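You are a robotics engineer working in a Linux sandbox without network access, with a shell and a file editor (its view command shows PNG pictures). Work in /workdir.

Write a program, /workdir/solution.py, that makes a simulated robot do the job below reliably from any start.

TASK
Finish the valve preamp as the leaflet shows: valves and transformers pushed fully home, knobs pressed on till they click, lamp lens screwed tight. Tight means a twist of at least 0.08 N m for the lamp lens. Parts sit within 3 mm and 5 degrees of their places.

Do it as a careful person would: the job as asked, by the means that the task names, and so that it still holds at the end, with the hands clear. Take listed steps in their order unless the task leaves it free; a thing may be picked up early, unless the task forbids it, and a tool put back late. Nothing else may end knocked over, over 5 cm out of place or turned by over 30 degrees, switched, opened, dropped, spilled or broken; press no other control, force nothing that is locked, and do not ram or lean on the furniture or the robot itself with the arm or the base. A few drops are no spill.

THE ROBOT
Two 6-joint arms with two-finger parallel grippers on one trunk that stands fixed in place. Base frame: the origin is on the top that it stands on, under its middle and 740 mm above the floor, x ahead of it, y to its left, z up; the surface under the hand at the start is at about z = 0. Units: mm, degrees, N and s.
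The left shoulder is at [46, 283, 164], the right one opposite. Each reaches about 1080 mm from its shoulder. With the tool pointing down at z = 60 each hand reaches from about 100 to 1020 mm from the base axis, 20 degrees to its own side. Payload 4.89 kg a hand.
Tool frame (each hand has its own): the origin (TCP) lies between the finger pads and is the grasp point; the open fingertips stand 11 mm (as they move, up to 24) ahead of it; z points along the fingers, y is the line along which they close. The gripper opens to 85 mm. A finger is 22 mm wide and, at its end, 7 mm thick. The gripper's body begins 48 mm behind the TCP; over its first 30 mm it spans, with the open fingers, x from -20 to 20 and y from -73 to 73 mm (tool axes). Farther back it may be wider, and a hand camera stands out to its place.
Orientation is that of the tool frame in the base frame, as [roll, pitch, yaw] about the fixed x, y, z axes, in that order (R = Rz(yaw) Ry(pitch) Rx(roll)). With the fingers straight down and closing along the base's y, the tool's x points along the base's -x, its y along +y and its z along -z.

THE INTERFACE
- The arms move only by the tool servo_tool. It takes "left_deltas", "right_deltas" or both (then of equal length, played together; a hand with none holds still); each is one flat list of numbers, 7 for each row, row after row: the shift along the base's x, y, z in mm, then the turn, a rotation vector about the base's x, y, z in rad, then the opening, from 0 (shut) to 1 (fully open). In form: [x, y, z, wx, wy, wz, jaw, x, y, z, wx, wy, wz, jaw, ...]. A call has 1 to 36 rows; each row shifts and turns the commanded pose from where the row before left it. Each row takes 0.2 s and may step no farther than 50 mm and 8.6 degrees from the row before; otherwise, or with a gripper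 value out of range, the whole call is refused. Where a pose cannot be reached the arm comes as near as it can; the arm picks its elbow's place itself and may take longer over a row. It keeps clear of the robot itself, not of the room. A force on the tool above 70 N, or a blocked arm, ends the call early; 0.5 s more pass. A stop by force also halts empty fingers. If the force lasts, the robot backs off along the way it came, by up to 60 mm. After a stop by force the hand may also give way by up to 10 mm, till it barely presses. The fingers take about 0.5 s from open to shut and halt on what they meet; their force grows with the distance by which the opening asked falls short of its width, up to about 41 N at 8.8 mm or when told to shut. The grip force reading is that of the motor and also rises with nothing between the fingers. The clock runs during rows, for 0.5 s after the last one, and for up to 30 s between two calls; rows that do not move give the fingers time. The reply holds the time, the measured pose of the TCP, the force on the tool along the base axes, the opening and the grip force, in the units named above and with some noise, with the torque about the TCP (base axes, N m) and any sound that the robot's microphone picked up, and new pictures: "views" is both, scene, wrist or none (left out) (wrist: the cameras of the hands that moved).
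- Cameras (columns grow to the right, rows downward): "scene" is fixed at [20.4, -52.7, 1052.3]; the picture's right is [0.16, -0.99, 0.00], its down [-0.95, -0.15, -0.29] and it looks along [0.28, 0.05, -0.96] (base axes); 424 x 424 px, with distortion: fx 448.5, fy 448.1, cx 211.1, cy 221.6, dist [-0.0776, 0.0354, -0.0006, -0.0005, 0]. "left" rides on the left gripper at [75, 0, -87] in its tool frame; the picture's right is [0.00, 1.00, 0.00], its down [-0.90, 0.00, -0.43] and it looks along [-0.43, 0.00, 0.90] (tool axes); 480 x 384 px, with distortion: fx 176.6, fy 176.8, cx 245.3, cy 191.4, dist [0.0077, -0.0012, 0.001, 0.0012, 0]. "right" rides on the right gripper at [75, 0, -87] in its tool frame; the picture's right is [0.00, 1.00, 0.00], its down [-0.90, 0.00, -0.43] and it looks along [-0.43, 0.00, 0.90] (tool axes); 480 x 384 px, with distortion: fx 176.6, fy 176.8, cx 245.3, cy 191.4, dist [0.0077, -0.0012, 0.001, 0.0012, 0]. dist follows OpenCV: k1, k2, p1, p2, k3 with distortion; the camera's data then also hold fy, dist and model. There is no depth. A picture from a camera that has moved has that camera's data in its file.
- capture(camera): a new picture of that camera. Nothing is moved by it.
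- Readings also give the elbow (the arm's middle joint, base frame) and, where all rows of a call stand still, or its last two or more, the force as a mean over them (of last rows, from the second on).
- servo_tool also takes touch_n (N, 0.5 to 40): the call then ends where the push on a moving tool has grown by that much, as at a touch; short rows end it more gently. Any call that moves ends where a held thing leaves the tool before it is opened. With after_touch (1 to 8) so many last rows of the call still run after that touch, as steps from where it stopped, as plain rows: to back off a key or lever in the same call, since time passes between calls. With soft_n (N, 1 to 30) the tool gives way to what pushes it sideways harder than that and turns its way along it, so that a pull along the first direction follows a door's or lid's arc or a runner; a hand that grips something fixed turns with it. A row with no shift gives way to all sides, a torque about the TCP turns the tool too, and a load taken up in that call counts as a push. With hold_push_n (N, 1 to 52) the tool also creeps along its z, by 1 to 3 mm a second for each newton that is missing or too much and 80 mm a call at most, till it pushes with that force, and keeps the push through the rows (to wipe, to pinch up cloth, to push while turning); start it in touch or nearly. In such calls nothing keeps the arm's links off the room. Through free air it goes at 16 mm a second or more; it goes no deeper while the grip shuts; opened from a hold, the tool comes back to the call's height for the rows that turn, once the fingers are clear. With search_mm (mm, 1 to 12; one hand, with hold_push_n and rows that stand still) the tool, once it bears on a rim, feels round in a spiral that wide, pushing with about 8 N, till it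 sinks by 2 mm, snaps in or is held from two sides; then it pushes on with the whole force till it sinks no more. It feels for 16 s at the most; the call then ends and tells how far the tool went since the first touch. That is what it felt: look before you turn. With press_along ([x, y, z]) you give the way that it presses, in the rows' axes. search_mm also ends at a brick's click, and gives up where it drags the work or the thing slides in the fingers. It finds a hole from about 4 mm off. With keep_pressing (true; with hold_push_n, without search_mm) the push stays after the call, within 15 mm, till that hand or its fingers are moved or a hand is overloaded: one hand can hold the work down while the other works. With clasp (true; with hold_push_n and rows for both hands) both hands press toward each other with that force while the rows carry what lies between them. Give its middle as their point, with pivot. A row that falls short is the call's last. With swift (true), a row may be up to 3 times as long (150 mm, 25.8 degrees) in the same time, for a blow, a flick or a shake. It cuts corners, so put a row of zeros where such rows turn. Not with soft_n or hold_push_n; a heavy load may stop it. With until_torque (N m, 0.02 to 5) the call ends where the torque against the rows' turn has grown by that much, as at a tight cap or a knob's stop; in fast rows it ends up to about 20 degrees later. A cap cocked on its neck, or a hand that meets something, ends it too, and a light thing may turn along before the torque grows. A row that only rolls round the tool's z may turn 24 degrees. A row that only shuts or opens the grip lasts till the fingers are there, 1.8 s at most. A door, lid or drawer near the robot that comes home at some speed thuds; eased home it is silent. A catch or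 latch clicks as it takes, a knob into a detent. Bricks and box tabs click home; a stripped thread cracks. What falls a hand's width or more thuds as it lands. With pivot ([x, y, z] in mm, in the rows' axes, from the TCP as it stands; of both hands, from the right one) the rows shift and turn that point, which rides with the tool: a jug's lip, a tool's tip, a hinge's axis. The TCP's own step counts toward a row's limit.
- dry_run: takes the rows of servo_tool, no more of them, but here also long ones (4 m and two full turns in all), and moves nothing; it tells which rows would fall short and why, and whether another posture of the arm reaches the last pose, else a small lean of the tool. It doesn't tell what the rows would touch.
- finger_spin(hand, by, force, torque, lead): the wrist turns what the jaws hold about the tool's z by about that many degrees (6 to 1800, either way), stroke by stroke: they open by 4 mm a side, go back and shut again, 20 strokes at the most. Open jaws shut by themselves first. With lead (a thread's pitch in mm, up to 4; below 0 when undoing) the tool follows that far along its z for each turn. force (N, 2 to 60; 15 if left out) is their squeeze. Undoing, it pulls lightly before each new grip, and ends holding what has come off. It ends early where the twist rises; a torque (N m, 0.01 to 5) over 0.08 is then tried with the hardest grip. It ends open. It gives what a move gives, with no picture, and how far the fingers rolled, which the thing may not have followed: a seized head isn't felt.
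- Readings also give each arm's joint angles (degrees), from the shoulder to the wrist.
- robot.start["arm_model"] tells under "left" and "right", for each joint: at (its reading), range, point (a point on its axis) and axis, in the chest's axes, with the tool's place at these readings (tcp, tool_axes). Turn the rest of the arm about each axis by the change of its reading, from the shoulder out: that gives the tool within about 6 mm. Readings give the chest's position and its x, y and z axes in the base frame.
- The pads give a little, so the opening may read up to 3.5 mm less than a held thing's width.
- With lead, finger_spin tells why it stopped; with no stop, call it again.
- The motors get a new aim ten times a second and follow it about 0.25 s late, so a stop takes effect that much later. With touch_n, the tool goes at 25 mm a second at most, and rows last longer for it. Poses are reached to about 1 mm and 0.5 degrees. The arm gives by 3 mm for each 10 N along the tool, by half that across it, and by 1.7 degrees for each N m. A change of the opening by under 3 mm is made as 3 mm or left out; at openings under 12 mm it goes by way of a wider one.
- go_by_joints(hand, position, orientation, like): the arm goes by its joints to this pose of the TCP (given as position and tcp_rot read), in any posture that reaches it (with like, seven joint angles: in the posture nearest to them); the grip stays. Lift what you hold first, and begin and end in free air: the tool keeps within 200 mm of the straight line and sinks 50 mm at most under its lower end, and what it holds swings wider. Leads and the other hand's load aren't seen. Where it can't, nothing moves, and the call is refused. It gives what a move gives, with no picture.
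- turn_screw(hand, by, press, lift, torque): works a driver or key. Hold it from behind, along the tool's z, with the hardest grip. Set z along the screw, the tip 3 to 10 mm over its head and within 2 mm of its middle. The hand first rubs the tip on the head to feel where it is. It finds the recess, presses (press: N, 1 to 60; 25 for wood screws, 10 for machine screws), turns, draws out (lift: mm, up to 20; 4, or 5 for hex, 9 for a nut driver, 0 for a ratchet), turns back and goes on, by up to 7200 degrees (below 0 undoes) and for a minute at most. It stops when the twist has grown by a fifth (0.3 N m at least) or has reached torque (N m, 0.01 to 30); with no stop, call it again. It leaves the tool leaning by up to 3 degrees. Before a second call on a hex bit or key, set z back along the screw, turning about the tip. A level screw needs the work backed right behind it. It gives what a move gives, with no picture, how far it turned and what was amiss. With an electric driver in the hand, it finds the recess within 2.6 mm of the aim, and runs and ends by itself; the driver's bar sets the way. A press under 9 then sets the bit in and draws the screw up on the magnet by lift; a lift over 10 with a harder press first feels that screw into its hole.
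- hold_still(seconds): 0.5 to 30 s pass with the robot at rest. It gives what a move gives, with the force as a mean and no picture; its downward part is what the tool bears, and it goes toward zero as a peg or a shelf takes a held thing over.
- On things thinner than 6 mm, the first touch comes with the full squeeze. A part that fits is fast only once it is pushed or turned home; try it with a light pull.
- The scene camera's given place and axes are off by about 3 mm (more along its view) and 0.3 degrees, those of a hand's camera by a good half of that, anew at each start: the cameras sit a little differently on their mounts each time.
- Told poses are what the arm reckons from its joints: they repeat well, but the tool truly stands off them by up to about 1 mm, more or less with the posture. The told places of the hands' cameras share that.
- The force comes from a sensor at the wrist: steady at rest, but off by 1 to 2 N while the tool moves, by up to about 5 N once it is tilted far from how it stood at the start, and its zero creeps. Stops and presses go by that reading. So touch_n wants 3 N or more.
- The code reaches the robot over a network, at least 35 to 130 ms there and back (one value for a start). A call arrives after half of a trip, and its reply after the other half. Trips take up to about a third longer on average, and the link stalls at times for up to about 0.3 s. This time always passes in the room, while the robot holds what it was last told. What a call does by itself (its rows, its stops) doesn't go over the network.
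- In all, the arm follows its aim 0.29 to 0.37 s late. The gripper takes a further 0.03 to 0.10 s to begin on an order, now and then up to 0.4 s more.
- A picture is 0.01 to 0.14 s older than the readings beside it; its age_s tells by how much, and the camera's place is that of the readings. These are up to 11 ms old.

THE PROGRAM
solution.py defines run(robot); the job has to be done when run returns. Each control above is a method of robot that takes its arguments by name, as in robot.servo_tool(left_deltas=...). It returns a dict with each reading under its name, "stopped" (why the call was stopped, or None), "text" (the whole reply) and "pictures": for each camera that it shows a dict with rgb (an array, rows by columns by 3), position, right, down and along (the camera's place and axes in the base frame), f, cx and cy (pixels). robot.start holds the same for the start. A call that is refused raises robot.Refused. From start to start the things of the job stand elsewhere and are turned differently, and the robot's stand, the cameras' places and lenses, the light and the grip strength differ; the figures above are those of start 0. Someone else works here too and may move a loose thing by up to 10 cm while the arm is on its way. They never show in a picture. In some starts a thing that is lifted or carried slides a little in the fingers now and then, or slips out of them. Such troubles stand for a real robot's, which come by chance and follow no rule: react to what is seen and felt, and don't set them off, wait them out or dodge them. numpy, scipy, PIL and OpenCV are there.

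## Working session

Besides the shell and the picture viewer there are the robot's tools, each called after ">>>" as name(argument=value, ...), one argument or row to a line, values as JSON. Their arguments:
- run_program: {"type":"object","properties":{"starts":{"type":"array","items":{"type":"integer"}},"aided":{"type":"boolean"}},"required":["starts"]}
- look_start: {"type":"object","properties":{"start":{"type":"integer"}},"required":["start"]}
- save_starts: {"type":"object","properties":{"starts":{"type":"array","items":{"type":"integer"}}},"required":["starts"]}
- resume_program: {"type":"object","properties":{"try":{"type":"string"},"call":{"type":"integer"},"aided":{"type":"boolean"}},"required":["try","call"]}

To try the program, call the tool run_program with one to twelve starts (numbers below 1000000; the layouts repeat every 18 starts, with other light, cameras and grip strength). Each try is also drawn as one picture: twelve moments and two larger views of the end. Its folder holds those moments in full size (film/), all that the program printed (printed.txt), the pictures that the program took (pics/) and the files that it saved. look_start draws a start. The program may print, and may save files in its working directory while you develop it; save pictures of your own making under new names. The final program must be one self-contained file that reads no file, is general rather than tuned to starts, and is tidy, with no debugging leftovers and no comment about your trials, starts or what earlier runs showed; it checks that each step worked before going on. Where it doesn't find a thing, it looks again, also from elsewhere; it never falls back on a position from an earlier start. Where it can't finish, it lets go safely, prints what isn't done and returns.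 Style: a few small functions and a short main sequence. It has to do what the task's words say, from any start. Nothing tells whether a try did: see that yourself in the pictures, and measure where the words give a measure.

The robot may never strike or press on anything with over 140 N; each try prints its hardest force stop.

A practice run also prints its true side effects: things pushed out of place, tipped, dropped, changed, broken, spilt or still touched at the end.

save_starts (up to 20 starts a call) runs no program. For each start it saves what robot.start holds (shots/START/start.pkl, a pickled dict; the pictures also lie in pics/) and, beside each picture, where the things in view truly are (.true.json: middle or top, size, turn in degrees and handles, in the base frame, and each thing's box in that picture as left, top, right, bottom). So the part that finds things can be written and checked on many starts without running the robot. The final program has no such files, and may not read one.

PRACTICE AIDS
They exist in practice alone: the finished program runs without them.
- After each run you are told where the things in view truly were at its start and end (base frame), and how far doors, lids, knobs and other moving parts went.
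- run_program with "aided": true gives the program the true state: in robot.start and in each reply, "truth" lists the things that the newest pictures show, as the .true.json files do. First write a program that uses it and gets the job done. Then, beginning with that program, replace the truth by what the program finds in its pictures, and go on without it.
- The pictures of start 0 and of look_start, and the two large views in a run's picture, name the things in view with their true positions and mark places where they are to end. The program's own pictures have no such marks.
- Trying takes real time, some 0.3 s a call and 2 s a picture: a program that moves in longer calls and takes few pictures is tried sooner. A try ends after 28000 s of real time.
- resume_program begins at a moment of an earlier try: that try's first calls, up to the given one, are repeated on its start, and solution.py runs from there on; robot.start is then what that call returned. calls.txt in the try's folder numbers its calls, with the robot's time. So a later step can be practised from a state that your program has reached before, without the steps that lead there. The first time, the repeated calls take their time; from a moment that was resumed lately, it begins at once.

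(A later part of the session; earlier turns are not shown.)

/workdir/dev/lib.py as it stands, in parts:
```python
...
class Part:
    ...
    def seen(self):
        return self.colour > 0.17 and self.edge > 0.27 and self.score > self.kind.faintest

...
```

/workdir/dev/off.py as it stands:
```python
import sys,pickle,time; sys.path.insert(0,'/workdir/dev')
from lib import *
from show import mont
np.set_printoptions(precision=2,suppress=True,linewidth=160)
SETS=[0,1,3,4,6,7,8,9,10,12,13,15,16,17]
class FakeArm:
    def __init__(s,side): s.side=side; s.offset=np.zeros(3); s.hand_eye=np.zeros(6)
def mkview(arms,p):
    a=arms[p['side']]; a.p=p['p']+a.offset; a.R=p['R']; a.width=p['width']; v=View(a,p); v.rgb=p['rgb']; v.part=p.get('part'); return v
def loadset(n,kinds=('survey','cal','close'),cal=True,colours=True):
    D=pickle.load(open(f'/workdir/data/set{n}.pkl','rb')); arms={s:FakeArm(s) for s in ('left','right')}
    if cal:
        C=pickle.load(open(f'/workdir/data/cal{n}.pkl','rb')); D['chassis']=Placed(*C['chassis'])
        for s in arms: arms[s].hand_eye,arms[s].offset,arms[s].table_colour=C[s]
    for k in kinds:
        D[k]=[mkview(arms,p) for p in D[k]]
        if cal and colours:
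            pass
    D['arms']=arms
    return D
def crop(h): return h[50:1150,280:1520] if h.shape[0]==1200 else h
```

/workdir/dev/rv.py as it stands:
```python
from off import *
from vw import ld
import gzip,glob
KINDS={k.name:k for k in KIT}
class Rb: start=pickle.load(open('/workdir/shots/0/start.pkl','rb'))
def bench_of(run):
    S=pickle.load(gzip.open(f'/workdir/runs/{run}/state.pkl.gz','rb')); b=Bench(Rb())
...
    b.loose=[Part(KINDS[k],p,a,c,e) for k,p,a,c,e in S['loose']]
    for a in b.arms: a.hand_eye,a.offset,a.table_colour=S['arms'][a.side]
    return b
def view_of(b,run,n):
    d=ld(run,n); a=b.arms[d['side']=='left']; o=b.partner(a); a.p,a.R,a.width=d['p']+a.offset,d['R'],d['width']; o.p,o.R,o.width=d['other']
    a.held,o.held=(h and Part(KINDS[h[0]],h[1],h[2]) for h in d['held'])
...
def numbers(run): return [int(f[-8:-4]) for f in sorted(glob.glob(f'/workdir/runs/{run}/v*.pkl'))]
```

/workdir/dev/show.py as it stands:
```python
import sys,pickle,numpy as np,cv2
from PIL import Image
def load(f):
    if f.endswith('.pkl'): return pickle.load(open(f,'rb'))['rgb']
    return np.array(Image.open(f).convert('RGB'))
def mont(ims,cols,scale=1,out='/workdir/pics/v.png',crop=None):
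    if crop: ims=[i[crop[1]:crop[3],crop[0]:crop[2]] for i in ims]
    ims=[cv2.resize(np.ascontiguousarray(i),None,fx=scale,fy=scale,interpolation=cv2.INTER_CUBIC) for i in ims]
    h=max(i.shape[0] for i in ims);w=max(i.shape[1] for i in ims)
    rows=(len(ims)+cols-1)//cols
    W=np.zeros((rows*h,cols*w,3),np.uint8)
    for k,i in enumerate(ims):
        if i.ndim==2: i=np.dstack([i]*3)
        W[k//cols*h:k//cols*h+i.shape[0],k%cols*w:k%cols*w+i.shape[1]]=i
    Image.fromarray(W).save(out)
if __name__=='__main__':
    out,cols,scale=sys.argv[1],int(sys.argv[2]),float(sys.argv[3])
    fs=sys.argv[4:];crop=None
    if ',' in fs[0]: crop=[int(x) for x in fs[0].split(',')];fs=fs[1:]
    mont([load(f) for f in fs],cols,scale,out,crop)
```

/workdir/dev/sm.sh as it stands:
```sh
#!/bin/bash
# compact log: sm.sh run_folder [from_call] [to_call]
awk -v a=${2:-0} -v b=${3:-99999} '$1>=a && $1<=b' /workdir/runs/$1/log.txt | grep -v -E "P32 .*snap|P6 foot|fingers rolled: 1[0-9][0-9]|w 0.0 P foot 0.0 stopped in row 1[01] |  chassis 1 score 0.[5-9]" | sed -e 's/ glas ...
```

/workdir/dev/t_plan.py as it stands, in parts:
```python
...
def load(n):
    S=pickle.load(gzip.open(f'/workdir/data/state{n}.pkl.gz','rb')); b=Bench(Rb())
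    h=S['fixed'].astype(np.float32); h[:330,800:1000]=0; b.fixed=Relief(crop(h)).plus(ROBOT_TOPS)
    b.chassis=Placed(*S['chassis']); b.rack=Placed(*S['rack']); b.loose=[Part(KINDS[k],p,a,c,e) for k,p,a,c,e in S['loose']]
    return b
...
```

```bash
cd /workdir; dev/sm.sh 037_start50 0 400 | head -70; cat dev/vw.py; cat dev/t_insp.py
```

```text
 118  199 stock chassis (350.5 206.4 0.5) 0.02 rack (369.8 -93.9 0.0) off (1.7 1.6 -0.4) 11 red(403 -94 35); tal(465 -94 62); blu(479 32 17); sho(284 -101 19); sho(162 -1
 118  199 ===== tall RECTIFIER real 336 dry 0 MB 321 cpu 45
 132  250 inspect r tall (466 -94 62)  c0.27 e0.39 moved (1.3 0.3 0.0) err(1.0 1.3 0.0) tilt0
 136  262 WAY r tall (466 -94 62)  c0.27 e0.39 room8 lean0 at78 open56 fin r
 144  275  last look (-0.5 0.7 0.0) c0.25 e0.36 err(1.0 1.3 0.0) tilt0
 147  284  take r w 42.9 of 42.4 miss (-0.0 0.2 0.1) F (0.0 0.3 0.0) held (-0.2 0.0 22.5) (0.00 -0.00 -1.00)
 155  304  seat r roll -38 w 42.9 err(-0.3 -0.9 0.3) tilt0
 160  316  hole at (0.1 -0.5 8.9) tool (0.5 -0.1 -8.9) dips 2 (13.6 8.9)
 162  319    r (405.5 235.7 118.2) F (-0.9 -0.5 6.3) w 42.9 P8 foot 39.2 
 171  335  HOME 
 171  335 ===== short DRIVER real 470 dry 0 MB 321 cpu 52
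 188  362 inspect r short(287 -100 19) ax(-0.30 0.95 -0.04) c0.61 e0.48 moved (2.3 1.2 -0.2) err(0.7 1.7 -1.4) tilt92
 202  387 inspect r short(162 -162 15) ax(0.94 -0.33 -0.04) c0.56 e0.43 moved (0.5 -0.1 -1.1) err(1.5 1.2 -1.0) tilt92
 205  395 WAY r short(162 -162 15) ax(0.94 -0.33 -0.04) c0.56 e0.43 room8 lean2 at25 open46 fin l
 213  409  last look (0.1 0.1 -0.0) c0.47 e0.33 err(1.5 1.2 -1.0) tilt92
 216  415  take r w 32.0 of 31.6 miss (0.8 0.4 -0.1) F (0.6 0.2 0.2) held (-16.4 -0.0 15.5) (-1.00 0.00 -0.00)
 231  456  take l w 28.3 of 28.8 miss (-0.8 0.7 0.1) F (4.1 1.5 1.2) held (-0.5 -0.0 26.6) (-0.00 0.00 -1.00)
 243  485  seat l roll 57 w 28.3 err(0.2 3.3 0.4) tilt1
 246  494  hole at (0.2 0.6 11.0) tool (0.6 0.4 -11.0) dips 2 (14.0 11.4)
 248  499    l (403.8 168.4 116.7) F (-0.4 0.8 7.8) w 28.3 P8 foot 47.2 
 250  507    l (404.7 169.0 108.6) F (-1.5 1.3 10.6) w 28.3 P8 foot 39.1 
 261  525  HOME 
 261  525 ===== short OUTPUT real 655 dry 2 MB 321 cpu 61
 267  539 WAY r short(287 -100 19) ax(-0.30 0.95 -0.04) c0.61 e0.48 room3 lean12 at64 open36 carry
 276  555  last look (0.2 0.9 -0.0) c0.64 e0.41 err(0.7 1.7 -1.4) tilt92
 279  561  take r w 28.9 of 28.8 miss (-0.8 -0.7 -0.2) F (-0.1 0.4 1.3) held (21.6 -0.0 19.8) (-1.00 0.00 -0.00)
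 283  576    r (170.7 179.0 34.1) F (0.2 0.7 -0.2) w 28.9 P foot 13.7 stopped in row 21 (right hand): touch
 285  578  put down short(160 160 14) ax(0.50 0.87 -0.01) c0.61 e0.48
 301  613 inspect l short(166 158 16) ax(0.48 0.88 -0.04) c0.54 e0.44 moved (5.8 -2.1 1.7) err(0.7 2.0 1.2) tilt92
 305  627 WAY l short(166 158 16) ax(0.48 0.88 -0.04) c0.54 e0.44 room8 lean2 at25 open46 fin r
 314  647  last look (-0.1 -0.1 0.0) c0.59 e0.34 err(0.7 2.0 1.2) tilt92
 317  653  take l w 31.7 of 31.6 miss (0.2 0.7 0.8) F (0.9 -0.1 0.3) held (-16.4 -0.0 16.4) (-1.00 0.00 -0.00)
 331  687  take r w 28.3 of 28.8 miss (-1.1 -0.7 -0.2) F (0.3 -3.9 0.6) held (-1.1 0.0 25.9) (-0.00 -0.00 -1.00)
 344  724  seat r roll 0 w 28.3 err(1.3 1.2 -1.5) tilt0
 349  736  hole at (0.1 0.1 7.4) tool (-0.2 -0.0 -7.4) dips 2 (12.1 7.4)
 351  739    r (404.9 101.9 105.8) F (-1.5 -1.0 9.4) w 28.3 P8 foot 37.4 
 362  758  HOME 
 362  758 ===== metal valve GAIN A real 868 dry 2 MB 321 cpu 68
 379  784 inspect r metal(467 -280 20) ax(-0.24 0.20 0.95) c0.43 e0.37 moved (-1.8 0.7 -0.6) err(95.8 -75.0 10.0) tilt0
 382  794 WAY r metal(467 -280 20) ax(-0.24 0.20 0.95) c0.43 e0.37 room8 lean0 at63 open39 fin r
 390  808 !!! SETBACK the metal valve seems to have moved 
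 390  808 RECOVER
 390  808 ===== metal valve GAIN A real 906 dry 2 MB 321 cpu 73
import sys,pickle,cv2,numpy as np
from show import mont
def ld(run,n):
    d=pickle.load(open(f'/workdir/runs/{run}/v{int(n):04d}.pkl','rb')); d['rgb']=cv2.imdecode(d['rgb'],1); return d
if __name__=='__main__':
    ims=[]
    for a in sys.argv[2:]:
        im=ld(sys.argv[1],a)['rgb']; im=np.clip(255*(im/max(60,np.percentile(im,99.5)))**.75,0,255).astype(np.uint8); ims.append(im[60:330,90:400])
    mont(ims,4,1.3)
from t_why import *
def replay(b,run,n,c):
    al=numbers(run); k=al.index(n); V=[view_of(b,run,m) for m in al[k-2:k+1]]
    b.look=lambda *a,**k: V
    part=min(b.loose,key=lambda p:np.linalg.norm(p.position[:2]-c)); b.inspect(V[0].arm,part)
    for a in b.arms: a.p,a.R=a.rest; a.width=85
    return V
def why(b,c):
    part=min(b.loose,key=lambda p:np.linalg.norm(p.position[:2]-c)); rel=b.relief(part)
    print(part.kind.name,part.position,part.axis,'rack',b.rack.position,b.rack.yaw)
    print('grasps',[len(grasps(rel,part,l)) for l in (3,2,1)],'holds',len([h for h in straddles(part) if fits(rel,h.p,h.R,h.opening,2)]),'drags',len(drags(rel,part,True)),len(drags(rel,part,False)))
    print('blockers',[o.kind.name for o in blockers(b,part)]); return part,rel
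def fit_first(b,nf,c):
    for kind,seat in LEAFLET[:nf]:
        b.fitted[seat]=seated(kind,seat); b.loose.remove(max((p for p in b.loose if p.kind is kind),key=lambda p:np.linalg.norm(p.position[:2]-c)))
```

View /workdir/runs/037_start50/film.png

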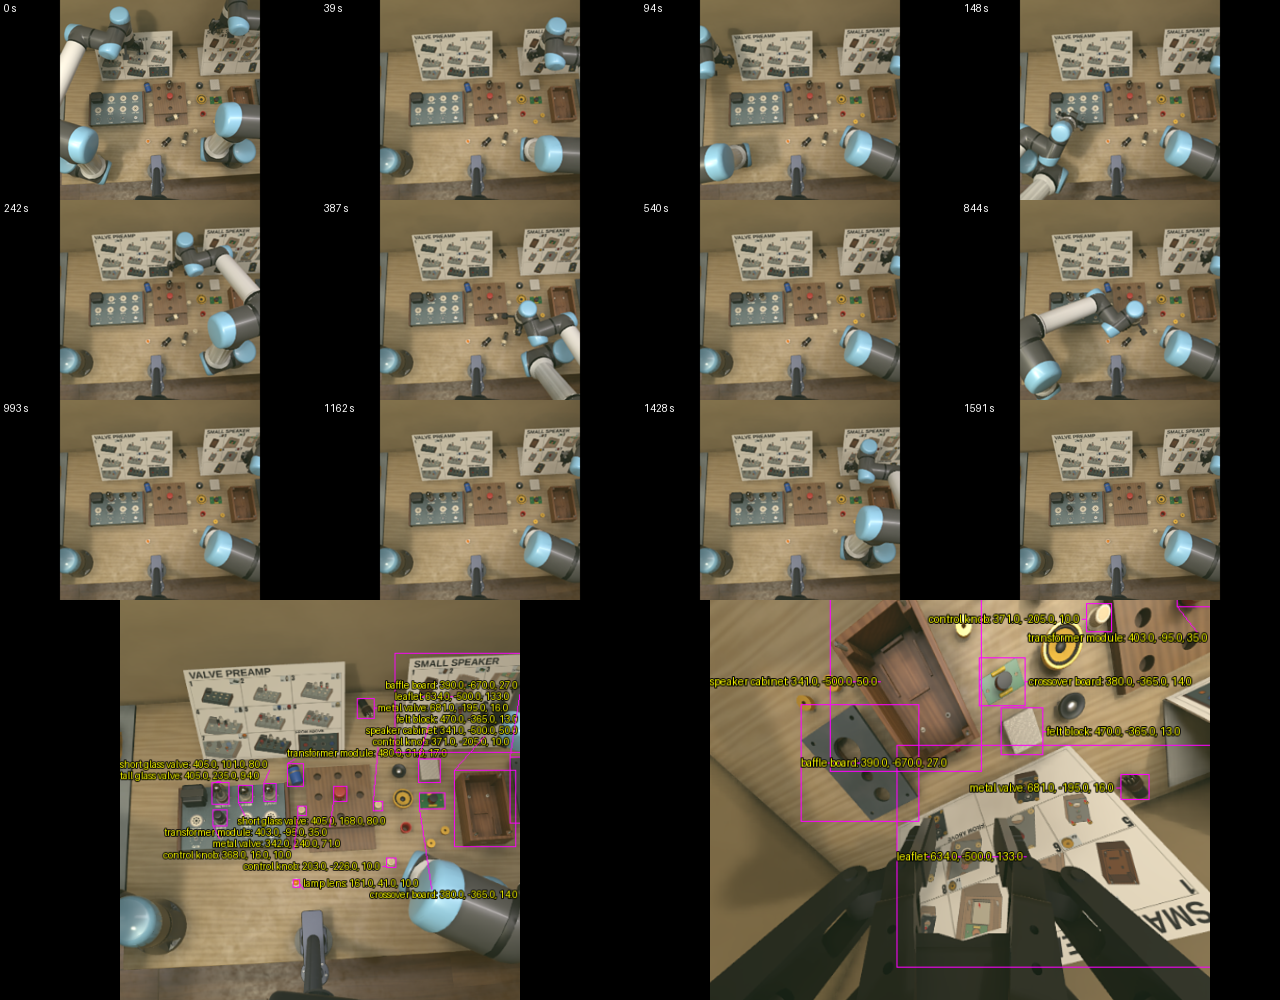

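```bash
cd /workdir; grep stock runs/037_start50/log.txt; grep stock runs/032_start14/log.txt | head -2; grep -A8 "metal" runs/032_start14/log.txt | grep -E "WAY|SETB|inspect" | cut -c1-170| head; cat dev/t_re.py dev/t_why.py; ls runs/037_start50/pics | head -8; ls data
```

```text
 118  199 stock chassis (350.5 206.4 0.5) 0.02 rack (369.8 -93.9 0.0) off (1.7 1.6 -0.4) 11 red(403 -94 35); tal(465 -94 62); blu(479 32 17); sho(284 -101 19); sho(162 -162 16); met(469 -281 21); met(148 -57 13); lam(161 42 10); kno(372 -204 10); kno(368 17 10); kno(204 -225 10)
from rv import *
import lib
# re-survey offline: run, last call of the sweep, number fitted
run,last,nf=sys.argv[1],int(sys.argv[2]),int(sys.argv[3])
b=bench_of(run); al=numbers(run); k=al.index(last); V=[view_of(b,run,m) for m in al[k-23:k+1]]
b.fitted={s:seated(kd,s) for kd,s in LEAFLET[:nf]}; b.astray={KNOB,LENS}
b.find_chassis(V); c=Bench.candidates
def cc(s,kind,*a):
    r=c(s,kind,*a); print(kind.name,[(p.position.round().tolist(),p.axis.round(1).tolist(),round(p.colour,2),round(p.edge,2),round(p.score,2)) for p in r]); return r
Bench.candidates=cc; t=time.time(); b.take_stock(V); print(time.time()-t,[(p.kind.name,p.position.round()) for p in b.loose])
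from rv import *
import lib
Arm.can_follow=lambda s,poses,then: True
def show_relief(b,c,half=200,name='/workdir/pics/v.png',marks=()):
    g=grid(np.r_[c[:2],0],(half,half),1); h=b.relief().at(g).astype(np.float32)[::-1,::-1]
    im=cv2.applyColorMap(np.uint8(np.clip(h*2,0,255)),cv2.COLORMAP_TURBO); im[h==0]=0
    cv2.imwrite(name,cv2.resize(im,None,fx=2,fy=2,interpolation=cv2.INTER_NEAREST))
if __name__=='__main__':
    run=sys.argv[1]; b=bench_of(run); c=np.array([float(sys.argv[2]),float(sys.argv[3]),0]); nf=int(sys.argv[4])
    for kind,seat in LEAFLET[:nf]:
        b.fitted[seat]=seated(kind,seat); b.loose.remove(max((p for p in b.loose if p.kind is kind),key=lambda p:np.linalg.norm(p.position-c)))
    for a in b.arms: a.p,a.R=a.rest
    for p in b.loose: print(p.kind.name,p.position,p.axis,round(p.colour,2),round(p.edge,2))
    part=min(b.loose,key=lambda p:np.linalg.norm(p.position-c)); rel=b.relief(part)
    print('grasps',[len(grasps(rel,part,l)) for l in (3,2,1)],'holds',len([h for h in straddles(part) if fits(rel,h.p,h.R,h.opening,2)]),'drags',len(drags(rel,part,True)),len(drags(rel,part,False)))
    print('blockers',[o.kind.name for o in blockers(b,part)])
    w=next(ways(b,part.kind,b.arms),None); print(w and (w.arm.side,w.part.position,w.shift,w.finisher))
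    show_relief(b,c)
000_left.json
000_left.png
000_right.json
000_right.png
000_scene.json
000_scene.png
009_right.json
009_right.png
cal0.pkl
cal1.pkl
cal10.pkl
cal12.pkl
cal13.pkl
cal15.pkl
cal16.pkl
cal17.pkl
cal3.pkl
cal4.pkl
cal6.pkl
cal7.pkl
cal8.pkl
cal9.pkl
det0.pkl
det1.pkl
det10.pkl
det12.pkl
det13.pkl
det15.pkl
det16.pkl
det17.pkl
det3.pkl
det4.pkl
det6.pkl
det7.pkl
det8.pkl
det9.pkl
deta.pkl
detb.pkl
poses.pkl
set0.pkl
set1.pkl
set10.pkl
set12.pkl
set13.pkl
set15.pkl
set16.pkl
set17.pkl
set3.pkl
set4.pkl
set6.pkl
set7.pkl
set8.pkl
set9.pkl
state0.pkl.gz
state1.pkl.gz
state10.pkl.gz
state11.pkl.gz
state12.pkl.gz
state13.pkl.gz
state14.pkl.gz
state15.pkl.gz
state16.pkl.gz
state17.pkl.gz
state2.pkl.gz
state3.pkl.gz
state4.pkl.gz
state5.pkl.gz
state6.pkl.gz
state7.pkl.gz
state8.pkl.gz
state9.pkl.gz
survey0.pkl
survey1.pkl
survey10.pkl
survey11.pkl
survey12.pkl
survey13.pkl
survey14.pkl
survey15.pkl
survey16.pkl
survey17.pkl
survey2.pkl
survey3.pkl
survey4.pkl
survey5.pkl
survey6.pkl
survey7.pkl
survey8.pkl
survey9.pkl
```

```bash
cd /workdir; for s in 71 56 48; do echo "#### $s"; dev/sm.sh 037_start$s | grep -v -E "last look|take |seat |hole at|P8 foot|HOME" | tail -22 | cut -c1-200; done
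```

```text
#### 71
 346  611 !!! SETBACK the left arm fell short 
 346  611 RECOVER
 346  611 ===== short DRIVER real 767 dry 29 MB 323 cpu 102
 358  615 !!! SETBACK the left arm fell short 
 358  615 RECOVER
 358  615 ===== short DRIVER real 778 dry 37 MB 323 cpu 102
 370  618 !!! SETBACK the left arm fell short 
 370  618 RECOVER
 370  618 ===== short DRIVER real 788 dry 45 MB 323 cpu 103
 382  622 !!! SETBACK the left arm fell short 
 382  622 RECOVER
 382  622 ===== short DRIVER real 798 dry 53 MB 323 cpu 103
 394  626 !!! SETBACK the left arm fell short 
 394  626 RECOVER
 394  626 ===== short DRIVER real 806 dry 61 MB 323 cpu 103
 406  629 !!! SETBACK the left arm fell short 
 406  629 RECOVER
 406  629 ===== short DRIVER real 816 dry 69 MB 323 cpu 104
 418  633 !!! SETBACK the left arm fell short 
 418  633 !!! SETBACK too many setbacks 
 430  636 !!! SETBACK the left arm fell short 
 430  636 end real 834
#### 56
 950 1953 ===== knob first shaft real 2036 dry 57 MB 321 cpu 164
 950 1953 !!! SETBACK no hand reaches first shaft 
 950 1953 RECOVER
 950 1953 ===== knob first shaft real 2036 dry 57 MB 321 cpu 164
 950 1953 !!! SETBACK no hand reaches first shaft 
 950 1953 RECOVER
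 950 1953 ===== knob first shaft real 2037 dry 57 MB 321 cpu 164
 950 1953 !!! SETBACK no hand reaches first shaft 
 950 1953 RECOVER
 950 1953 ===== knob first shaft real 2037 dry 57 MB 321 cpu 164
 950 1953 !!! SETBACK no hand reaches first shaft 
 950 1953 RECOVER
 950 1953 ===== knob first shaft real 2037 dry 57 MB 321 cpu 164
 950 1953 !!! SETBACK no hand reaches first shaft 
 950 1953 RECOVER
 950 1953 ===== knob first shaft real 2037 dry 57 MB 321 cpu 164
 950 1953 !!! SETBACK no hand reaches first shaft 
 950 1953 RECOVER
 950 1953 ===== knob first shaft real 2037 dry 57 MB 321 cpu 164
 950 1953 !!! SETBACK no hand reaches first shaft 
 950 1953 !!! SETBACK too many setbacks 
 950 1953 end real 2037
#### 48
1997 4114 RECOVER
2073 4221  chassis 24 score 0.52 ('(-0.1 -0.1 0.0)', 'gap 0.4')
2073 4221  any way knob(247 358 11) ax(-1.00 -0.01 -0.10) c0.32 e0.34
2073 4221  any way knob(247 314 12) ax(-1.00 -0.03 -0.10) c0.31 e0.33
2073 4221  any way knob(247 362 12) ax(-1.00 -0.02 -0.10) c0.32 e0.34
2073 4221  any way knob(313 149 11) ax(0.03 0.99 -0.14) c0.21 e0.47
2073 4221  any way knob(247 335 12) ax(-1.00 -0.03 -0.10) c0.32 e0.33
2073 4221 stock chassis (349.4 305.5 -0.0) 0.06 rack (369.3 5.6 0.0) off (-0.9 0.7 -1.2) 2 lam(223 122 10); kno(313 149 11)
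2073 4221 ===== knob third shaft real 4727 dry 25 MB 323 cpu 564
2078 4264 !!! SETBACK there is no way to get at a knob 
2078 4264 RECOVER
2154 4371  chassis 24 score 0.56 ('(-0.5 -0.1 0.0)', 'gap 0.6')
2154 4371  any way knob(250 355 12) ax(-0.99 -0.00 -0.14) c0.29 e0.30
2154 4371  any way knob(194 357 11) ax(0.99 0.06 -0.10) c0.27 e0.15
2154 4371  any way knob(213 349 13) ax(0.99 -0.05 -0.10) c0.27 e0.16
2154 4371  any way knob(251 366 14) ax(-0.99 0.06 -0.14) c0.30 e0.34
2154 4371  any way knob(250 262 12) ax(-0.99 0.03 -0.14) c0.34 e0.31
2154 4371 stock chassis (349.4 305.5 -0.0) 0.06 rack (369.0 5.5 0.0) off (-0.9 0.7 -1.2) 1 lam(223 122 10)
2154 4371 ===== knob third shaft real 4888 dry 25 MB 323 cpu 599
2159 4414 !!! SETBACK there is no way to get at a knob 
2159 4414 !!! SETBACK too many setbacks 
2159 4414 end real 4914
```

```bash
cd /workdir; dev/sm.sh 037_start71 150 346 | cut -c1-220; tail -12 runs/037_start71/dry.txt; sed -n 320,350p runs/037_start71/calls.txt | cut -c1-200
```

```text
 153  299  seat r roll -18 w 42.9 err(-0.0 -0.0 -0.4) tilt0
 157  310  hole at (-0.2 -0.6 9.9) tool (0.6 0.0 -9.9) dips 2 (12.9 9.9)
 159  314    r (405.2 334.6 117.9) F (-0.3 -0.9 4.7) w 42.9 P8 foot 38.6 
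 170  332  HOME 
 170  332 ===== short DRIVER real 465 dry 0 MB 323 cpu 55
 190  363 inspect l short(94 122 16) ax(0.99 0.10 -0.03) c0.61 e0.47 moved (0.2 0.4 -0.2) err(0.0 0.8 1.1) tilt92
 194  379 WAY l short(94 122 16) ax(0.99 0.10 -0.03) c0.61 e0.47 room8 lean2 at25 open46 fin r
 203  400  last look (-0.2 1.1 0.0) c0.29 e0.31 err(0.0 0.8 1.1) tilt92
 206  406  take l w 31.4 of 31.6 miss (0.1 0.0 -0.4) F (-0.6 -0.8 1.5) held (-16.9 -0.0 15.2) (-1.00 -0.00 0.00)
 207  408 INJECTED DROP short (94 122 58) (0.99 0.10 -0.03)
 211  412 !!! SETBACK the short was dropped on purpose 
 211  412 RECOVER
 294  531  chassis 24 score 0.79 ('(-0.4 -0.4 0.0)', 'gap 0.5')
 294  531 stock chassis (349.9 305.9 1.1) -0.03 rack (370.0 5.4 0.0) off (-0.5 1.1 0.6) 10 blu(262 40 24); red(123 -84 19); sho(388 124 18); sho(68 118 18); met(109 56 16
 294  531 ===== short DRIVER real 694 dry 5 MB 323 cpu 97
 310  598 inspect l short(68 118 16) ax(0.99 0.10 -0.04) c0.63 e0.47 moved (0.7 0.6 -1.7) err(0.3 1.2 -0.1) tilt92
 322  604 !!! SETBACK the left arm fell short 
 322  604 RECOVER
 322  604 ===== short DRIVER real 746 dry 13 MB 323 cpu 101
 334  608 !!! SETBACK the left arm fell short 
 334  608 RECOVER
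 334  608 ===== short DRIVER real 755 dry 21 MB 323 cpu 102
 346  611 !!! SETBACK the left arm fell short 
 346  611 RECOVER
 346  611 ===== short DRIVER real 767 dry 29 MB 323 cpu 102
411 left hand would fall short: row 1 (row 1: the arm would meet the robot's body; short by 190.0 mm and 0.0 degrees; another posture of the arm reaches t
412 left hand would fall short: row 1 (row 1: the arm would meet the robot's body; short by 80.0 mm and 0.0 degrees; another posture of the arm reaches th
413 left hand would fall short: row 1, 2, 3, 4, 5, 6, 7, 8, 9, 10, 11, 12, 13, 14, 15, 16, 17, 18 (row 1: the arm would meet the robot's body; short by 19
414 left hand would fall short: row 1 (row 1: the arm would meet the robot's body; short by 80.0 mm and 0.0 degrees; another posture of the arm reaches th
419 left hand would fall short: row 1, 2, 3, 4, 5, 6, 7, 8, 9, 10, 11, 12, 13, 14, 15, 16, 17, 18, 19, 20 (row 1: the arm would meet the robot's body; sho
420 left hand would fall short: row 1, 2 (row 1: the arm would meet the robot's body; short by 80.0 mm and 0.0 degrees; another posture of the arm reaches
421 left hand would fall short: row 1 (row 1: the arm would meet the robot's body; short by 190.0 mm and 0.0 degrees; another posture of the arm reaches t
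422 left hand would fall short: row 1 (row 1: the arm would meet the robot's body; short by 80.0 mm and 0.0 degrees; another posture of the arm reaches th
423 left hand would fall short: row 1 (row 1: the arm would meet the robot's body; short by 190.0 mm and 0.0 degrees; another posture of the arm reaches t
424 left hand would fall short: row 1 (row 1: the arm would meet the robot's body; short by 80.0 mm and 0.0 degrees; another posture of the arm reaches th
425 left hand would fall short: row 1, 2, 3, 4, 5, 6, 7, 8, 9, 10, 11, 12, 13, 14, 15, 16, 17, 18 (row 1: the arm would meet the robot's body; short by 19
426 left hand would fall short: row 1 (row 1: the arm would meet the robot's body; short by 80.0 mm and 0.0 degrees; another posture of the arm reaches th
320 602.9 s servo_tool
321 603.7 s servo_tool
322 604.6 s servo_tool
323 604.7 s dry_run
324 604.8 s dry_run
325 604.9 s dry_run
326 605.0 s dry_run
327 605.1 s dry_run
328 605.2 s dry_run
329 605.3 s dry_run
330 605.4 s dry_run
331 605.5 s dry_run
332 606.4 s servo_tool
333 607.3 s servo_tool
334 608.2 s servo_tool
335 608.3 s dry_run
336 608.4 s dry_run
337 608.5 s dry_run
338 608.6 s dry_run
339 608.6 s dry_run
340 608.8 s dry_run
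341 608.9 s dry_run
342 609.0 s dry_run
343 609.1 s dry_run
344 610.0 s servo_tool
345 610.9 s servo_tool
346 611.8 s servo_tool
347 611.9 s dry_run
348 612.0 s dry_run
349 612.1 s dry_run
350 612.2 s dry_run
```

```bash
cd /workdir; dev/sm.sh 037_start48 | grep -v -E "last look|take |seat |hole at|P8 foot|HOME|any way" | sed -n '/knob first/,$p' | head -60 | cut -c1-200; cat dev/rv.py
```

```text
1279 2693 ===== knob first shaft real 2767 dry 21 MB 323 cpu 258
1300 2731 inspect l knob(265 42 14)  c0.64 e0.50 moved (0.8 0.2 0.0) err(-0.7 0.7 0.0) tilt0
1304 2752 WAY l knob(265 42 14)  c0.64 e0.50 room8 lean0 at30 open35 fin l
1340 2832 ===== knob second shaft real 2985 dry 25 MB 323 cpu 268
1359 2875 inspect l knob(44 115 10)  c0.77 e0.43 moved (-0.0 -0.1 0.0) err(-0.5 0.5 0.0) tilt0
1363 2896 WAY l knob(44 115 10)  c0.77 e0.43 room8 lean0 at30 open35 fin l
1379 2934  chassis 1 score 0.48 ('(0.9 -1.2 0.0)', 'gap 1.4')
1397 2969 ===== knob third shaft real 3189 dry 25 MB 323 cpu 277
1402 2979 !!! SETBACK there is no way to get at a knob 
1402 2979 RECOVER
1482 3091  chassis 24 score 0.51 ('(-0.2 0.4 0.0)', 'gap 0.5')
1482 3091 stock chassis (349.4 305.5 -0.0) 0.06 rack (369.3 5.6 0.0) off (-0.9 0.7 -1.2) 2 lam(223 122 10); kno(246 338 11)
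1482 3091 ===== knob third shaft real 3381 dry 25 MB 323 cpu 310
1497 3156 !!! SETBACK the knob is not where it was 
1497 3156 RECOVER
1572 3283  chassis 24 score 0.52 ('(-0.1 -0.0 0.0)', 'gap 0.4')
1572 3283 stock chassis (349.4 305.5 -0.0) 0.06 rack (369.4 5.6 0.0) off (-0.9 0.7 -1.2) 2 lam(223 122 10); kno(309 149 11)
1572 3283 ===== knob third shaft real 3635 dry 25 MB 323 cpu 359
1577 3320 !!! SETBACK there is no way to get at a knob 
1577 3320 RECOVER
1653 3426  chassis 24 score 0.56 ('(-0.5 -0.1 0.0)', 'gap 0.6')
1653 3426 stock chassis (349.4 305.5 -0.0) 0.06 rack (368.9 5.6 0.0) off (-0.9 0.7 -1.2) 2 lam(223 122 10); kno(369 147 12)
1653 3426 ===== knob third shaft real 3820 dry 25 MB 323 cpu 392
1658 3469 !!! SETBACK there is no way to get at a knob 
1658 3469 RECOVER
1734 3576  chassis 24 score 0.51 ('(-0.2 0.4 0.0)', 'gap 0.5')
1734 3576 stock chassis (349.4 305.5 -0.0) 0.06 rack (369.3 5.6 0.0) off (-0.9 0.7 -1.2) 2 lam(223 122 10); kno(296 154 12)
1734 3576 ===== knob third shaft real 3999 dry 25 MB 323 cpu 420
1739 3617 !!! SETBACK there is no way to get at a knob 
1739 3617 RECOVER
1815 3724  chassis 24 score 0.53 ('(-0.1 0.0 0.0)', 'gap 0.4')
1815 3724 stock chassis (349.4 305.5 -0.0) 0.06 rack (369.4 5.5 0.0) off (-0.9 0.7 -1.2) 2 lam(223 122 10); kno(315 149 11)
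1815 3724 ===== knob third shaft real 4187 dry 25 MB 323 cpu 453
1820 3767 !!! SETBACK there is no way to get at a knob 
1820 3767 RECOVER
1896 3873  chassis 24 score 0.56 ('(-0.4 -0.1 0.0)', 'gap 0.5')
1896 3873 stock chassis (349.4 305.5 -0.0) 0.06 rack (369.0 5.5 0.0) off (-0.9 0.7 -1.2) 2 lam(223 122 10); kno(377 146 13)
1896 3873 ===== knob third shaft real 4363 dry 25 MB 323 cpu 485
1901 3916 !!! SETBACK there is no way to get at a knob 
1901 3916 RECOVER
1977 4023  chassis 24 score 0.51 ('(-0.2 0.4 0.0)', 'gap 0.5')
1977 4023 stock chassis (349.4 305.5 -0.0) 0.06 rack (369.2 5.4 0.0) off (-0.9 0.7 -1.2) 2 lam(223 122 10); kno(247 348 13)
1977 4023 ===== knob third shaft real 4514 dry 25 MB 323 cpu 510
1994 4085 inspect r knob(333 462 10)  c0.42 e0.38 moved (86.0 113.9 -3.2) err(-9.4 53.2 -57.0) tilt0
1997 4114 !!! SETBACK there is no way to get at a knob 
1997 4114 RECOVER
2073 4221  chassis 24 score 0.52 ('(-0.1 -0.1 0.0)', 'gap 0.4')
2073 4221 stock chassis (349.4 305.5 -0.0) 0.06 rack (369.3 5.6 0.0) off (-0.9 0.7 -1.2) 2 lam(223 122 10); kno(313 149 11)
2073 4221 ===== knob third shaft real 4727 dry 25 MB 323 cpu 564
2078 4264 !!! SETBACK there is no way to get at a knob 
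2078 4264 RECOVER
2154 4371  chassis 24 score 0.56 ('(-0.5 -0.1 0.0)', 'gap 0.6')
2154 4371 stock chassis (349.4 305.5 -0.0) 0.06 rack (369.0 5.5 0.0) off (-0.9 0.7 -1.2) 1 lam(223 122 10)
2154 4371 ===== knob third shaft real 4888 dry 25 MB 323 cpu 599
2159 4414 !!! SETBACK there is no way to get at a knob 
2159 4414 !!! SETBACK too many setbacks 
2159 4414 end real 4914
from off import *
from vw import ld
import gzip,glob
KINDS={k.name:k for k in KIT}
class Rb: start=pickle.load(open('/workdir/shots/0/start.pkl','rb'))
def bench_of(run):
    S=pickle.load(gzip.open(f'/workdir/runs/{run}/state.pkl.gz','rb')); b=Bench(Rb())
    b.fixed=Relief(crop(S['fixed'])); b.chassis=Placed(*S['chassis']); b.rack=Placed(*S['rack']); b.deck=S['deck']
    b.loose=[Part(KINDS[k],p,a,c,e) for k,p,a,c,e in S['loose']]
    for a in b.arms: a.hand_eye,a.offset,a.table_colour=S['arms'][a.side]
    return b
def view_of(b,run,n):
    d=ld(run,n); a=b.arms[d['side']=='left']; o=b.partner(a); a.p,a.R,a.width=d['p']+a.offset,d['R'],d['width']; o.p,o.R,o.width=d['other']
    a.held,o.held=(h and Part(KINDS[h[0]],h[1],h[2]) for h in d['held'])
    v=View(a,d); v.hide_hand(o); v.truth=d['truth']; return v
def numbers(run): return [int(f[-8:-4]) for f in sorted(glob.glob(f'/workdir/runs/{run}/v*.pkl'))]
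```

```bash
cd /workdir; grep stock runs/037_start48/log.txt | head -3; ls runs | tr '\n' ' '; cat dev/off.py; python - <<'E'
import json,glob
for s in range(18):
    T={}
    for f in glob.glob(f'/workdir/shots/{s}/pics/*.true.json'):
        d=json.load(open(f))
        for t in (d if isinstance(d,list) else d.get('things',d)):
            if t['name'].split()[-1] in ('valve','module','knob','lens'): T[(t['name'],tuple(round(x) for x in t['centre']))]=1
    print(s,len(T),' '.join(f"{n.split()[0][:3] if n.split()[-1]!='knob' else 'kno'}{c}".replace(' ','') for n,c in sorted(T)))
E
```

```text
 116  204 stock chassis (349.4 305.5 -0.0) 0.06 rack (368.8 4.1 0.0) off (-0.9 0.7 -1.2) 11 sho(399 65 48); blu(261 -103 20); red(444 -120 17); tal(591 -81 22); sho(138 165 15); met(109 -83 13); met(504 116 14); lam(223 122 10); kno(265 42 14); kno(44 114 10); kno(99 3 10)
 311  609 stock chassis (349.4 305.5 -0.0) 0.06 rack (369.0 5.6 0.0) off (-0.9 0.7 -1.2) 10 blu(260 -103 21); red(444 -120 17); sho(350 221 68); sho(138 165 14); met(109 -82 12); met(504 116 14); lam(223 122 10); kno(264 41 14); kno(45 114 10); kno(99 3 10)
 729 1517 stock chassis (349.4 305.5 -0.0) 0.06 rack (369.2 5.4 0.0) off (-0.9 0.7 -1.2) 7 blu(261 -103 20); red(444 -120 17); met(391 295 67); lam(223 122 10); kno(265 42 14); kno(43 115 10); kno(99 3 10)
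002_start1 003_start0 004_start0 005_start0 006_start0 007_start0 007_start1 007_start2 007_start3 007_start4 007_start5 008_start10 008_start11 008_start12 008_start13 008_start14 008_start15 008_start16 008_start17 008_start6 008_start7 008_start8 008_start9 009_start0 010_start1 011_start1 012_start18 013_start19 013_start20 013_start21 013_start22 013_start23 013_start24 013_start25 013_start26 013_start27 014_start28 014_start29 014_start30 014_start31 014_start32 014_start33 014_start34 014_start35 015_start11 015_start14 015_start2 015_start5 016_start2 017_start0 017_start1 018_start0 018_start1 018_start7 019_start0 020_start0 020_start5 020_start7 021_start0 022_start0 022_start14 022_start2 022_start5 022_start7 022_start9 023_start14 024_start14 025_start2 026_start0 027_start0 027_start9 028_start0 029_start0 029_start1 029_start2 029_start3 029_start4 029_start5 030_start5 031_start5 032_start10 032_start11 032_start12 032_start13 032_start14 032_start15 032_start16 032_start17 032_start2 032_start6 032_start7 032_start8 033_start2 034_start17 035_start2 036_start38 036_start41 036_start42 036_start43 036_start44 036_start45 036_start47 036_start53 037_start36 037_start37 037_start39 037_start40 037_start48 037_start49 037_start50 037_start56 037_start60 037_start71 import sys,pickle,time; sys.path.insert(0,'/workdir/dev')
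from lib import *
from show import mont
np.set_printoptions(precision=2,suppress=True,linewidth=160)
SETS=[0,1,3,4,6,7,8,9,10,12,13,15,16,17]
class FakeArm:
    def __init__(s,side): s.side=side; s.offset=np.zeros(3); s.hand_eye=np.zeros(6)
def mkview(arms,p):
    a=arms[p['side']]; a.p=p['p']+a.offset; a.R=p['R']; a.width=p['width']; v=View(a,p); v.rgb=p['rgb']; v.part=p.get('part'); return v
def loadset(n,kinds=('survey','cal','close'),cal=True,colours=True):
    D=pickle.load(open(f'/workdir/data/set{n}.pkl','rb')); arms={s:FakeArm(s) for s in ('left','right')}
    if cal:
        C=pickle.load(open(f'/workdir/data/cal{n}.pkl','rb')); D['chassis']=Placed(*C['chassis'])
        for s in arms: arms[s].hand_eye,arms[s].offset,arms[s].table_colour=C[s]
    for k in kinds:
        D[k]=[mkview(arms,p) for p in D[k]]
        if cal and colours:
            pass
    D['arms']=arms
    return D
def crop(h): return h[50:1150,280:1520] if h.shape[0]==1200 else h
0 11 kno(57,-69,10) kno(125,-1,10) kno(224,62,10) lam(175,74,10) met(287,5,19) met(314,-207,16) sho(196,-70,16) sho(283,-70,19) tal(465,-95,62) tra(486,76,17) tra(572,-221,17)
1 10 kno(180,-83,10) kno(272,28,14) kno(484,211,10) lam(299,-97,13) met(574,-106,16) sho(184,205,16) sho(318,117,16) tal(465,5,62) tra(158,-166,17) tra(437,-139,18)
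2 11 kno(60,71,10) kno(430,143,10) kno(434,65,10) lam(217,0,14) met(166,-192,16) met(535,-162,16) sho(110,-191,16) sho(308,76,16) tal(415,-45,62) tra(217,76,17) tra(327,-165,17)
3 11 kno(149,-232,10) kno(160,-175,10) kno(616,-166,10) lam(530,-223,10) met(127,-78,16) met(280,-23,20) sho(284,-163,19) sho(431,27,16) tal(328,-41,40) tra(465,-155,40) tra(491,40,17)
4 11 kno(136,152,10) kno(203,-61,10) kno(251,9,13) lam(299,-228,10) met(314,29,15) met(569,-213,15) sho(124,-16,15) sho(264,-43,19) tal(491,29,20) tra(160,-183,17) tra(514,-110,17)
5 11 kno(64,168,10) kno(225,15,14) kno(495,-127,10) lam(114,-2,10) met(125,-179,16) met(311,-169,16) sho(73,-78,16) sho(215,-176,16) tal(415,-45,62) tra(80,90,17) tra(382,-166,17)
6 10 kno(105,-6,10) kno(202,-235,14) kno(426,33,10) lam(268,-274,10) met(86,-199,16) sho(343,-26,16) sho(353,-85,48) tal(415,-145,62) tra(70,-104,17) tra(519,-228,17)
7 11 kno(204,-186,10) kno(269,-69,14) kno(541,-166,10) lam(483,129,10) met(403,-155,39) met(465,-35,39) sho(461,53,15) sho(520,27,15) tal(465,-95,62) tra(162,-100,17) tra(327,24,17)
8 7 kno(269,-174,14) lam(522,-215,10) met(285,-223,15) sho(464,24,15) tal(630,-187,20) tra(257,-67,21) tra(358,27,17)
9 11 kno(210,-59,10) kno(232,-168,10) kno(270,-19,14) lam(439,-113,10) met(497,141,16) met(534,-65,15) sho(141,-42,15) sho(343,-124,15) tal(465,5,62) tra(96,72,17) tra(524,-115,17)
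10 10 kno(172,-75,10) kno(231,-165,10) kno(270,12,12) lam(198,-13,10) met(175,-150,15) met(292,-228,16) sho(169,77,16) sho(283,-109,19) tal(585,-214,20) tra(369,24,17)
11 11 kno(124,-25,10) kno(164,-128,10) kno(263,-97,14) lam(481,28,10) met(219,-224,16) met(559,-150,16) sho(281,-31,19) sho(352,25,15) tal(71,-140,20) tra(403,-95,35) tra(407,-212,17)
12 11 kno(45,114,10) kno(100,2,10) kno(266,41,14) lam(224,121,10) met(109,-83,15) met(505,116,15) sho(139,164,16) sho(403,65,48) tal(592,-82,20) tra(261,-103,20) tra(445,-121,18)
13 11 kno(94,-73,10) kno(129,102,10) kno(163,-243,10) lam(485,-212,10) met(371,-218,15) met(433,-257,15) sho(250,-64,19) sho(341,-95,48) tal(465,-95,62) tra(486,24,17) tra(565,-214,17)
14 11 kno(203,-226,10) kno(368,16,10) kno(371,-205,10) lam(161,41,10) met(148,-58,15) met(681,-195,16) sho(161,-163,16) sho(283,-102,19) tal(465,-95,62) tra(403,-95,35) tra(480,31,17)
15 11 kno(115,-143,10) kno(123,68,10) kno(164,0,10) lam(298,-178,10) met(285,-107,19) met(599,-119,16) sho(277,72,15) sho(490,80,16) tal(210,-101,20) tra(128,140,17) tra(509,-171,17)
16 11 kno(244,-249,10) kno(252,-31,14) kno(377,63,10) lam(186,-88,10) met(116,-95,15) met(433,-200,15) sho(194,117,15) sho(284,45,19) tal(554,-160,20) tra(98,85,17) tra(497,107,17)
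17 11 kno(208,14,10) kno(485,118,10) kno(527,-89,10) lam(194,170,10) met(109,56,16) met(608,-62,16) sho(94,121,15) sho(388,124,16) tal(465,5,62) tra(123,-85,17) tra(262,40,22)
```

```bash
cd /workdir/dev; cat > t_track.py <<'E'
from rv import *
run=sys.argv[1]; seen={}
for n in numbers(run):
    d=pickle.load(open(f'/workdir/runs/{run}/v{n:04d}.pkl','rb'))
    for t in d['truth']:
        if t.get('centre') and (len(sys.argv)<3 or sys.argv[2] in t['name']):
            k=(t['name'],tuple(np.round(np.array(t['centre'])/4)))
            if not any(k[0]==q[0] and np.abs(np.subtract(k[1],q[1])).max()<=1 for q in seen): seen[k]=n; print(n,t['name'],t['centre'],t.get('tilt'))
E
python t_track.py 037_start48 knob; cat ../runs/037_start48/dry.txt | tail -12 | cut -c1-200; sed -n 1395,1404p ../runs/037_start48/calls.txt; grep -E "knob|SETB" ../runs/032_start12/log.txt | cut -c1-170 | tail -12
```

```text
81 control knob [45.0, 114.0, 10.0] 0
81 control knob [100.0, 2.0, 10.0] 0
81 control knob [266.0, 41.0, 14.0] 0
1013 control knob [64.0, 12.0, 10.0] 0
1319 control knob [338.0, 321.0, 144.0] 0
1322 control knob [291.0, 410.0, 110.0] 1
1353 control knob [290.0, 409.0, 65.0] 0
1379 control knob [332.0, 313.0, 144.0] 0
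1382 control knob [289.0, 339.0, 110.0] 0
1408 control knob [290.0, 340.0, 65.0] 0
966 left hand would fall short: row 14 (row 14: the arm would meet the other arm; short by 114.0 mm and 0.0 degrees; no clear posture reaches the last pos
967 left hand would fall short: row 13, 14 (row 13: the arm would meet the other arm; short by 12.0 mm and 1.0 degrees; no clear posture reaches the last 
968 left hand would fall short: row 15 (row 15: the arm would meet the other arm; short by 114.0 mm and 0.0 degrees; no clear posture reaches the last pos
969 left hand would fall short: row 14, 15 (row 14: the arm would meet the other arm; short by 12.0 mm and 1.0 degrees; no clear posture reaches the last 
970 left hand would fall short: row 21 (row 21: the arm would meet the other arm; short by 83.0 mm and 1.0 degrees; no clear posture reaches the last pose
971 left hand would fall short: row 21 (row 21: the arm would meet the other arm; short by 73.0 mm and 2.0 degrees; no clear posture reaches the last pose
972 left hand would fall short: row 19 (row 19: the arm would meet the other arm; short by 81.0 mm and 1.0 degrees; no clear posture reaches the last pose
973 left hand would fall short: row 19 (row 19: the arm would meet the other arm; short by 28.0 mm and 1.0 degrees; no clear posture reaches the last pose
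1282 left hand would fall short: row 21 (row 21: the arm would meet the robot's body; short by 4.0 mm and 0.0 degrees; another posture of the arm reaches t
1283 left hand would fall short: row 21 (row 21: the arm would meet the robot's body; short by 4.0 mm and 0.0 degrees; another posture of the arm reaches t
1284 left hand would fall short: row 21 (row 21: the arm would meet the robot's body; short by 4.0 mm and 0.0 degrees; another posture of the arm reaches t
1285 left hand would fall short: row 21 (row 21: the arm would meet the robot's body; short by 4.0 mm and 0.0 degrees; another posture of the arm reaches t
1395 2964.5 s servo_tool
1396 2967.7 s servo_tool
1397 2969.3 s servo_tool
1398 2969.6 s dry_run
1399 2977.6 s servo_tool
1400 2979.9 s servo_tool
1401 2980.2 s dry_run
1402 2980.4 s dry_run
1403 2980.7 s dry_run
1404 2988.6 s servo_tool
```

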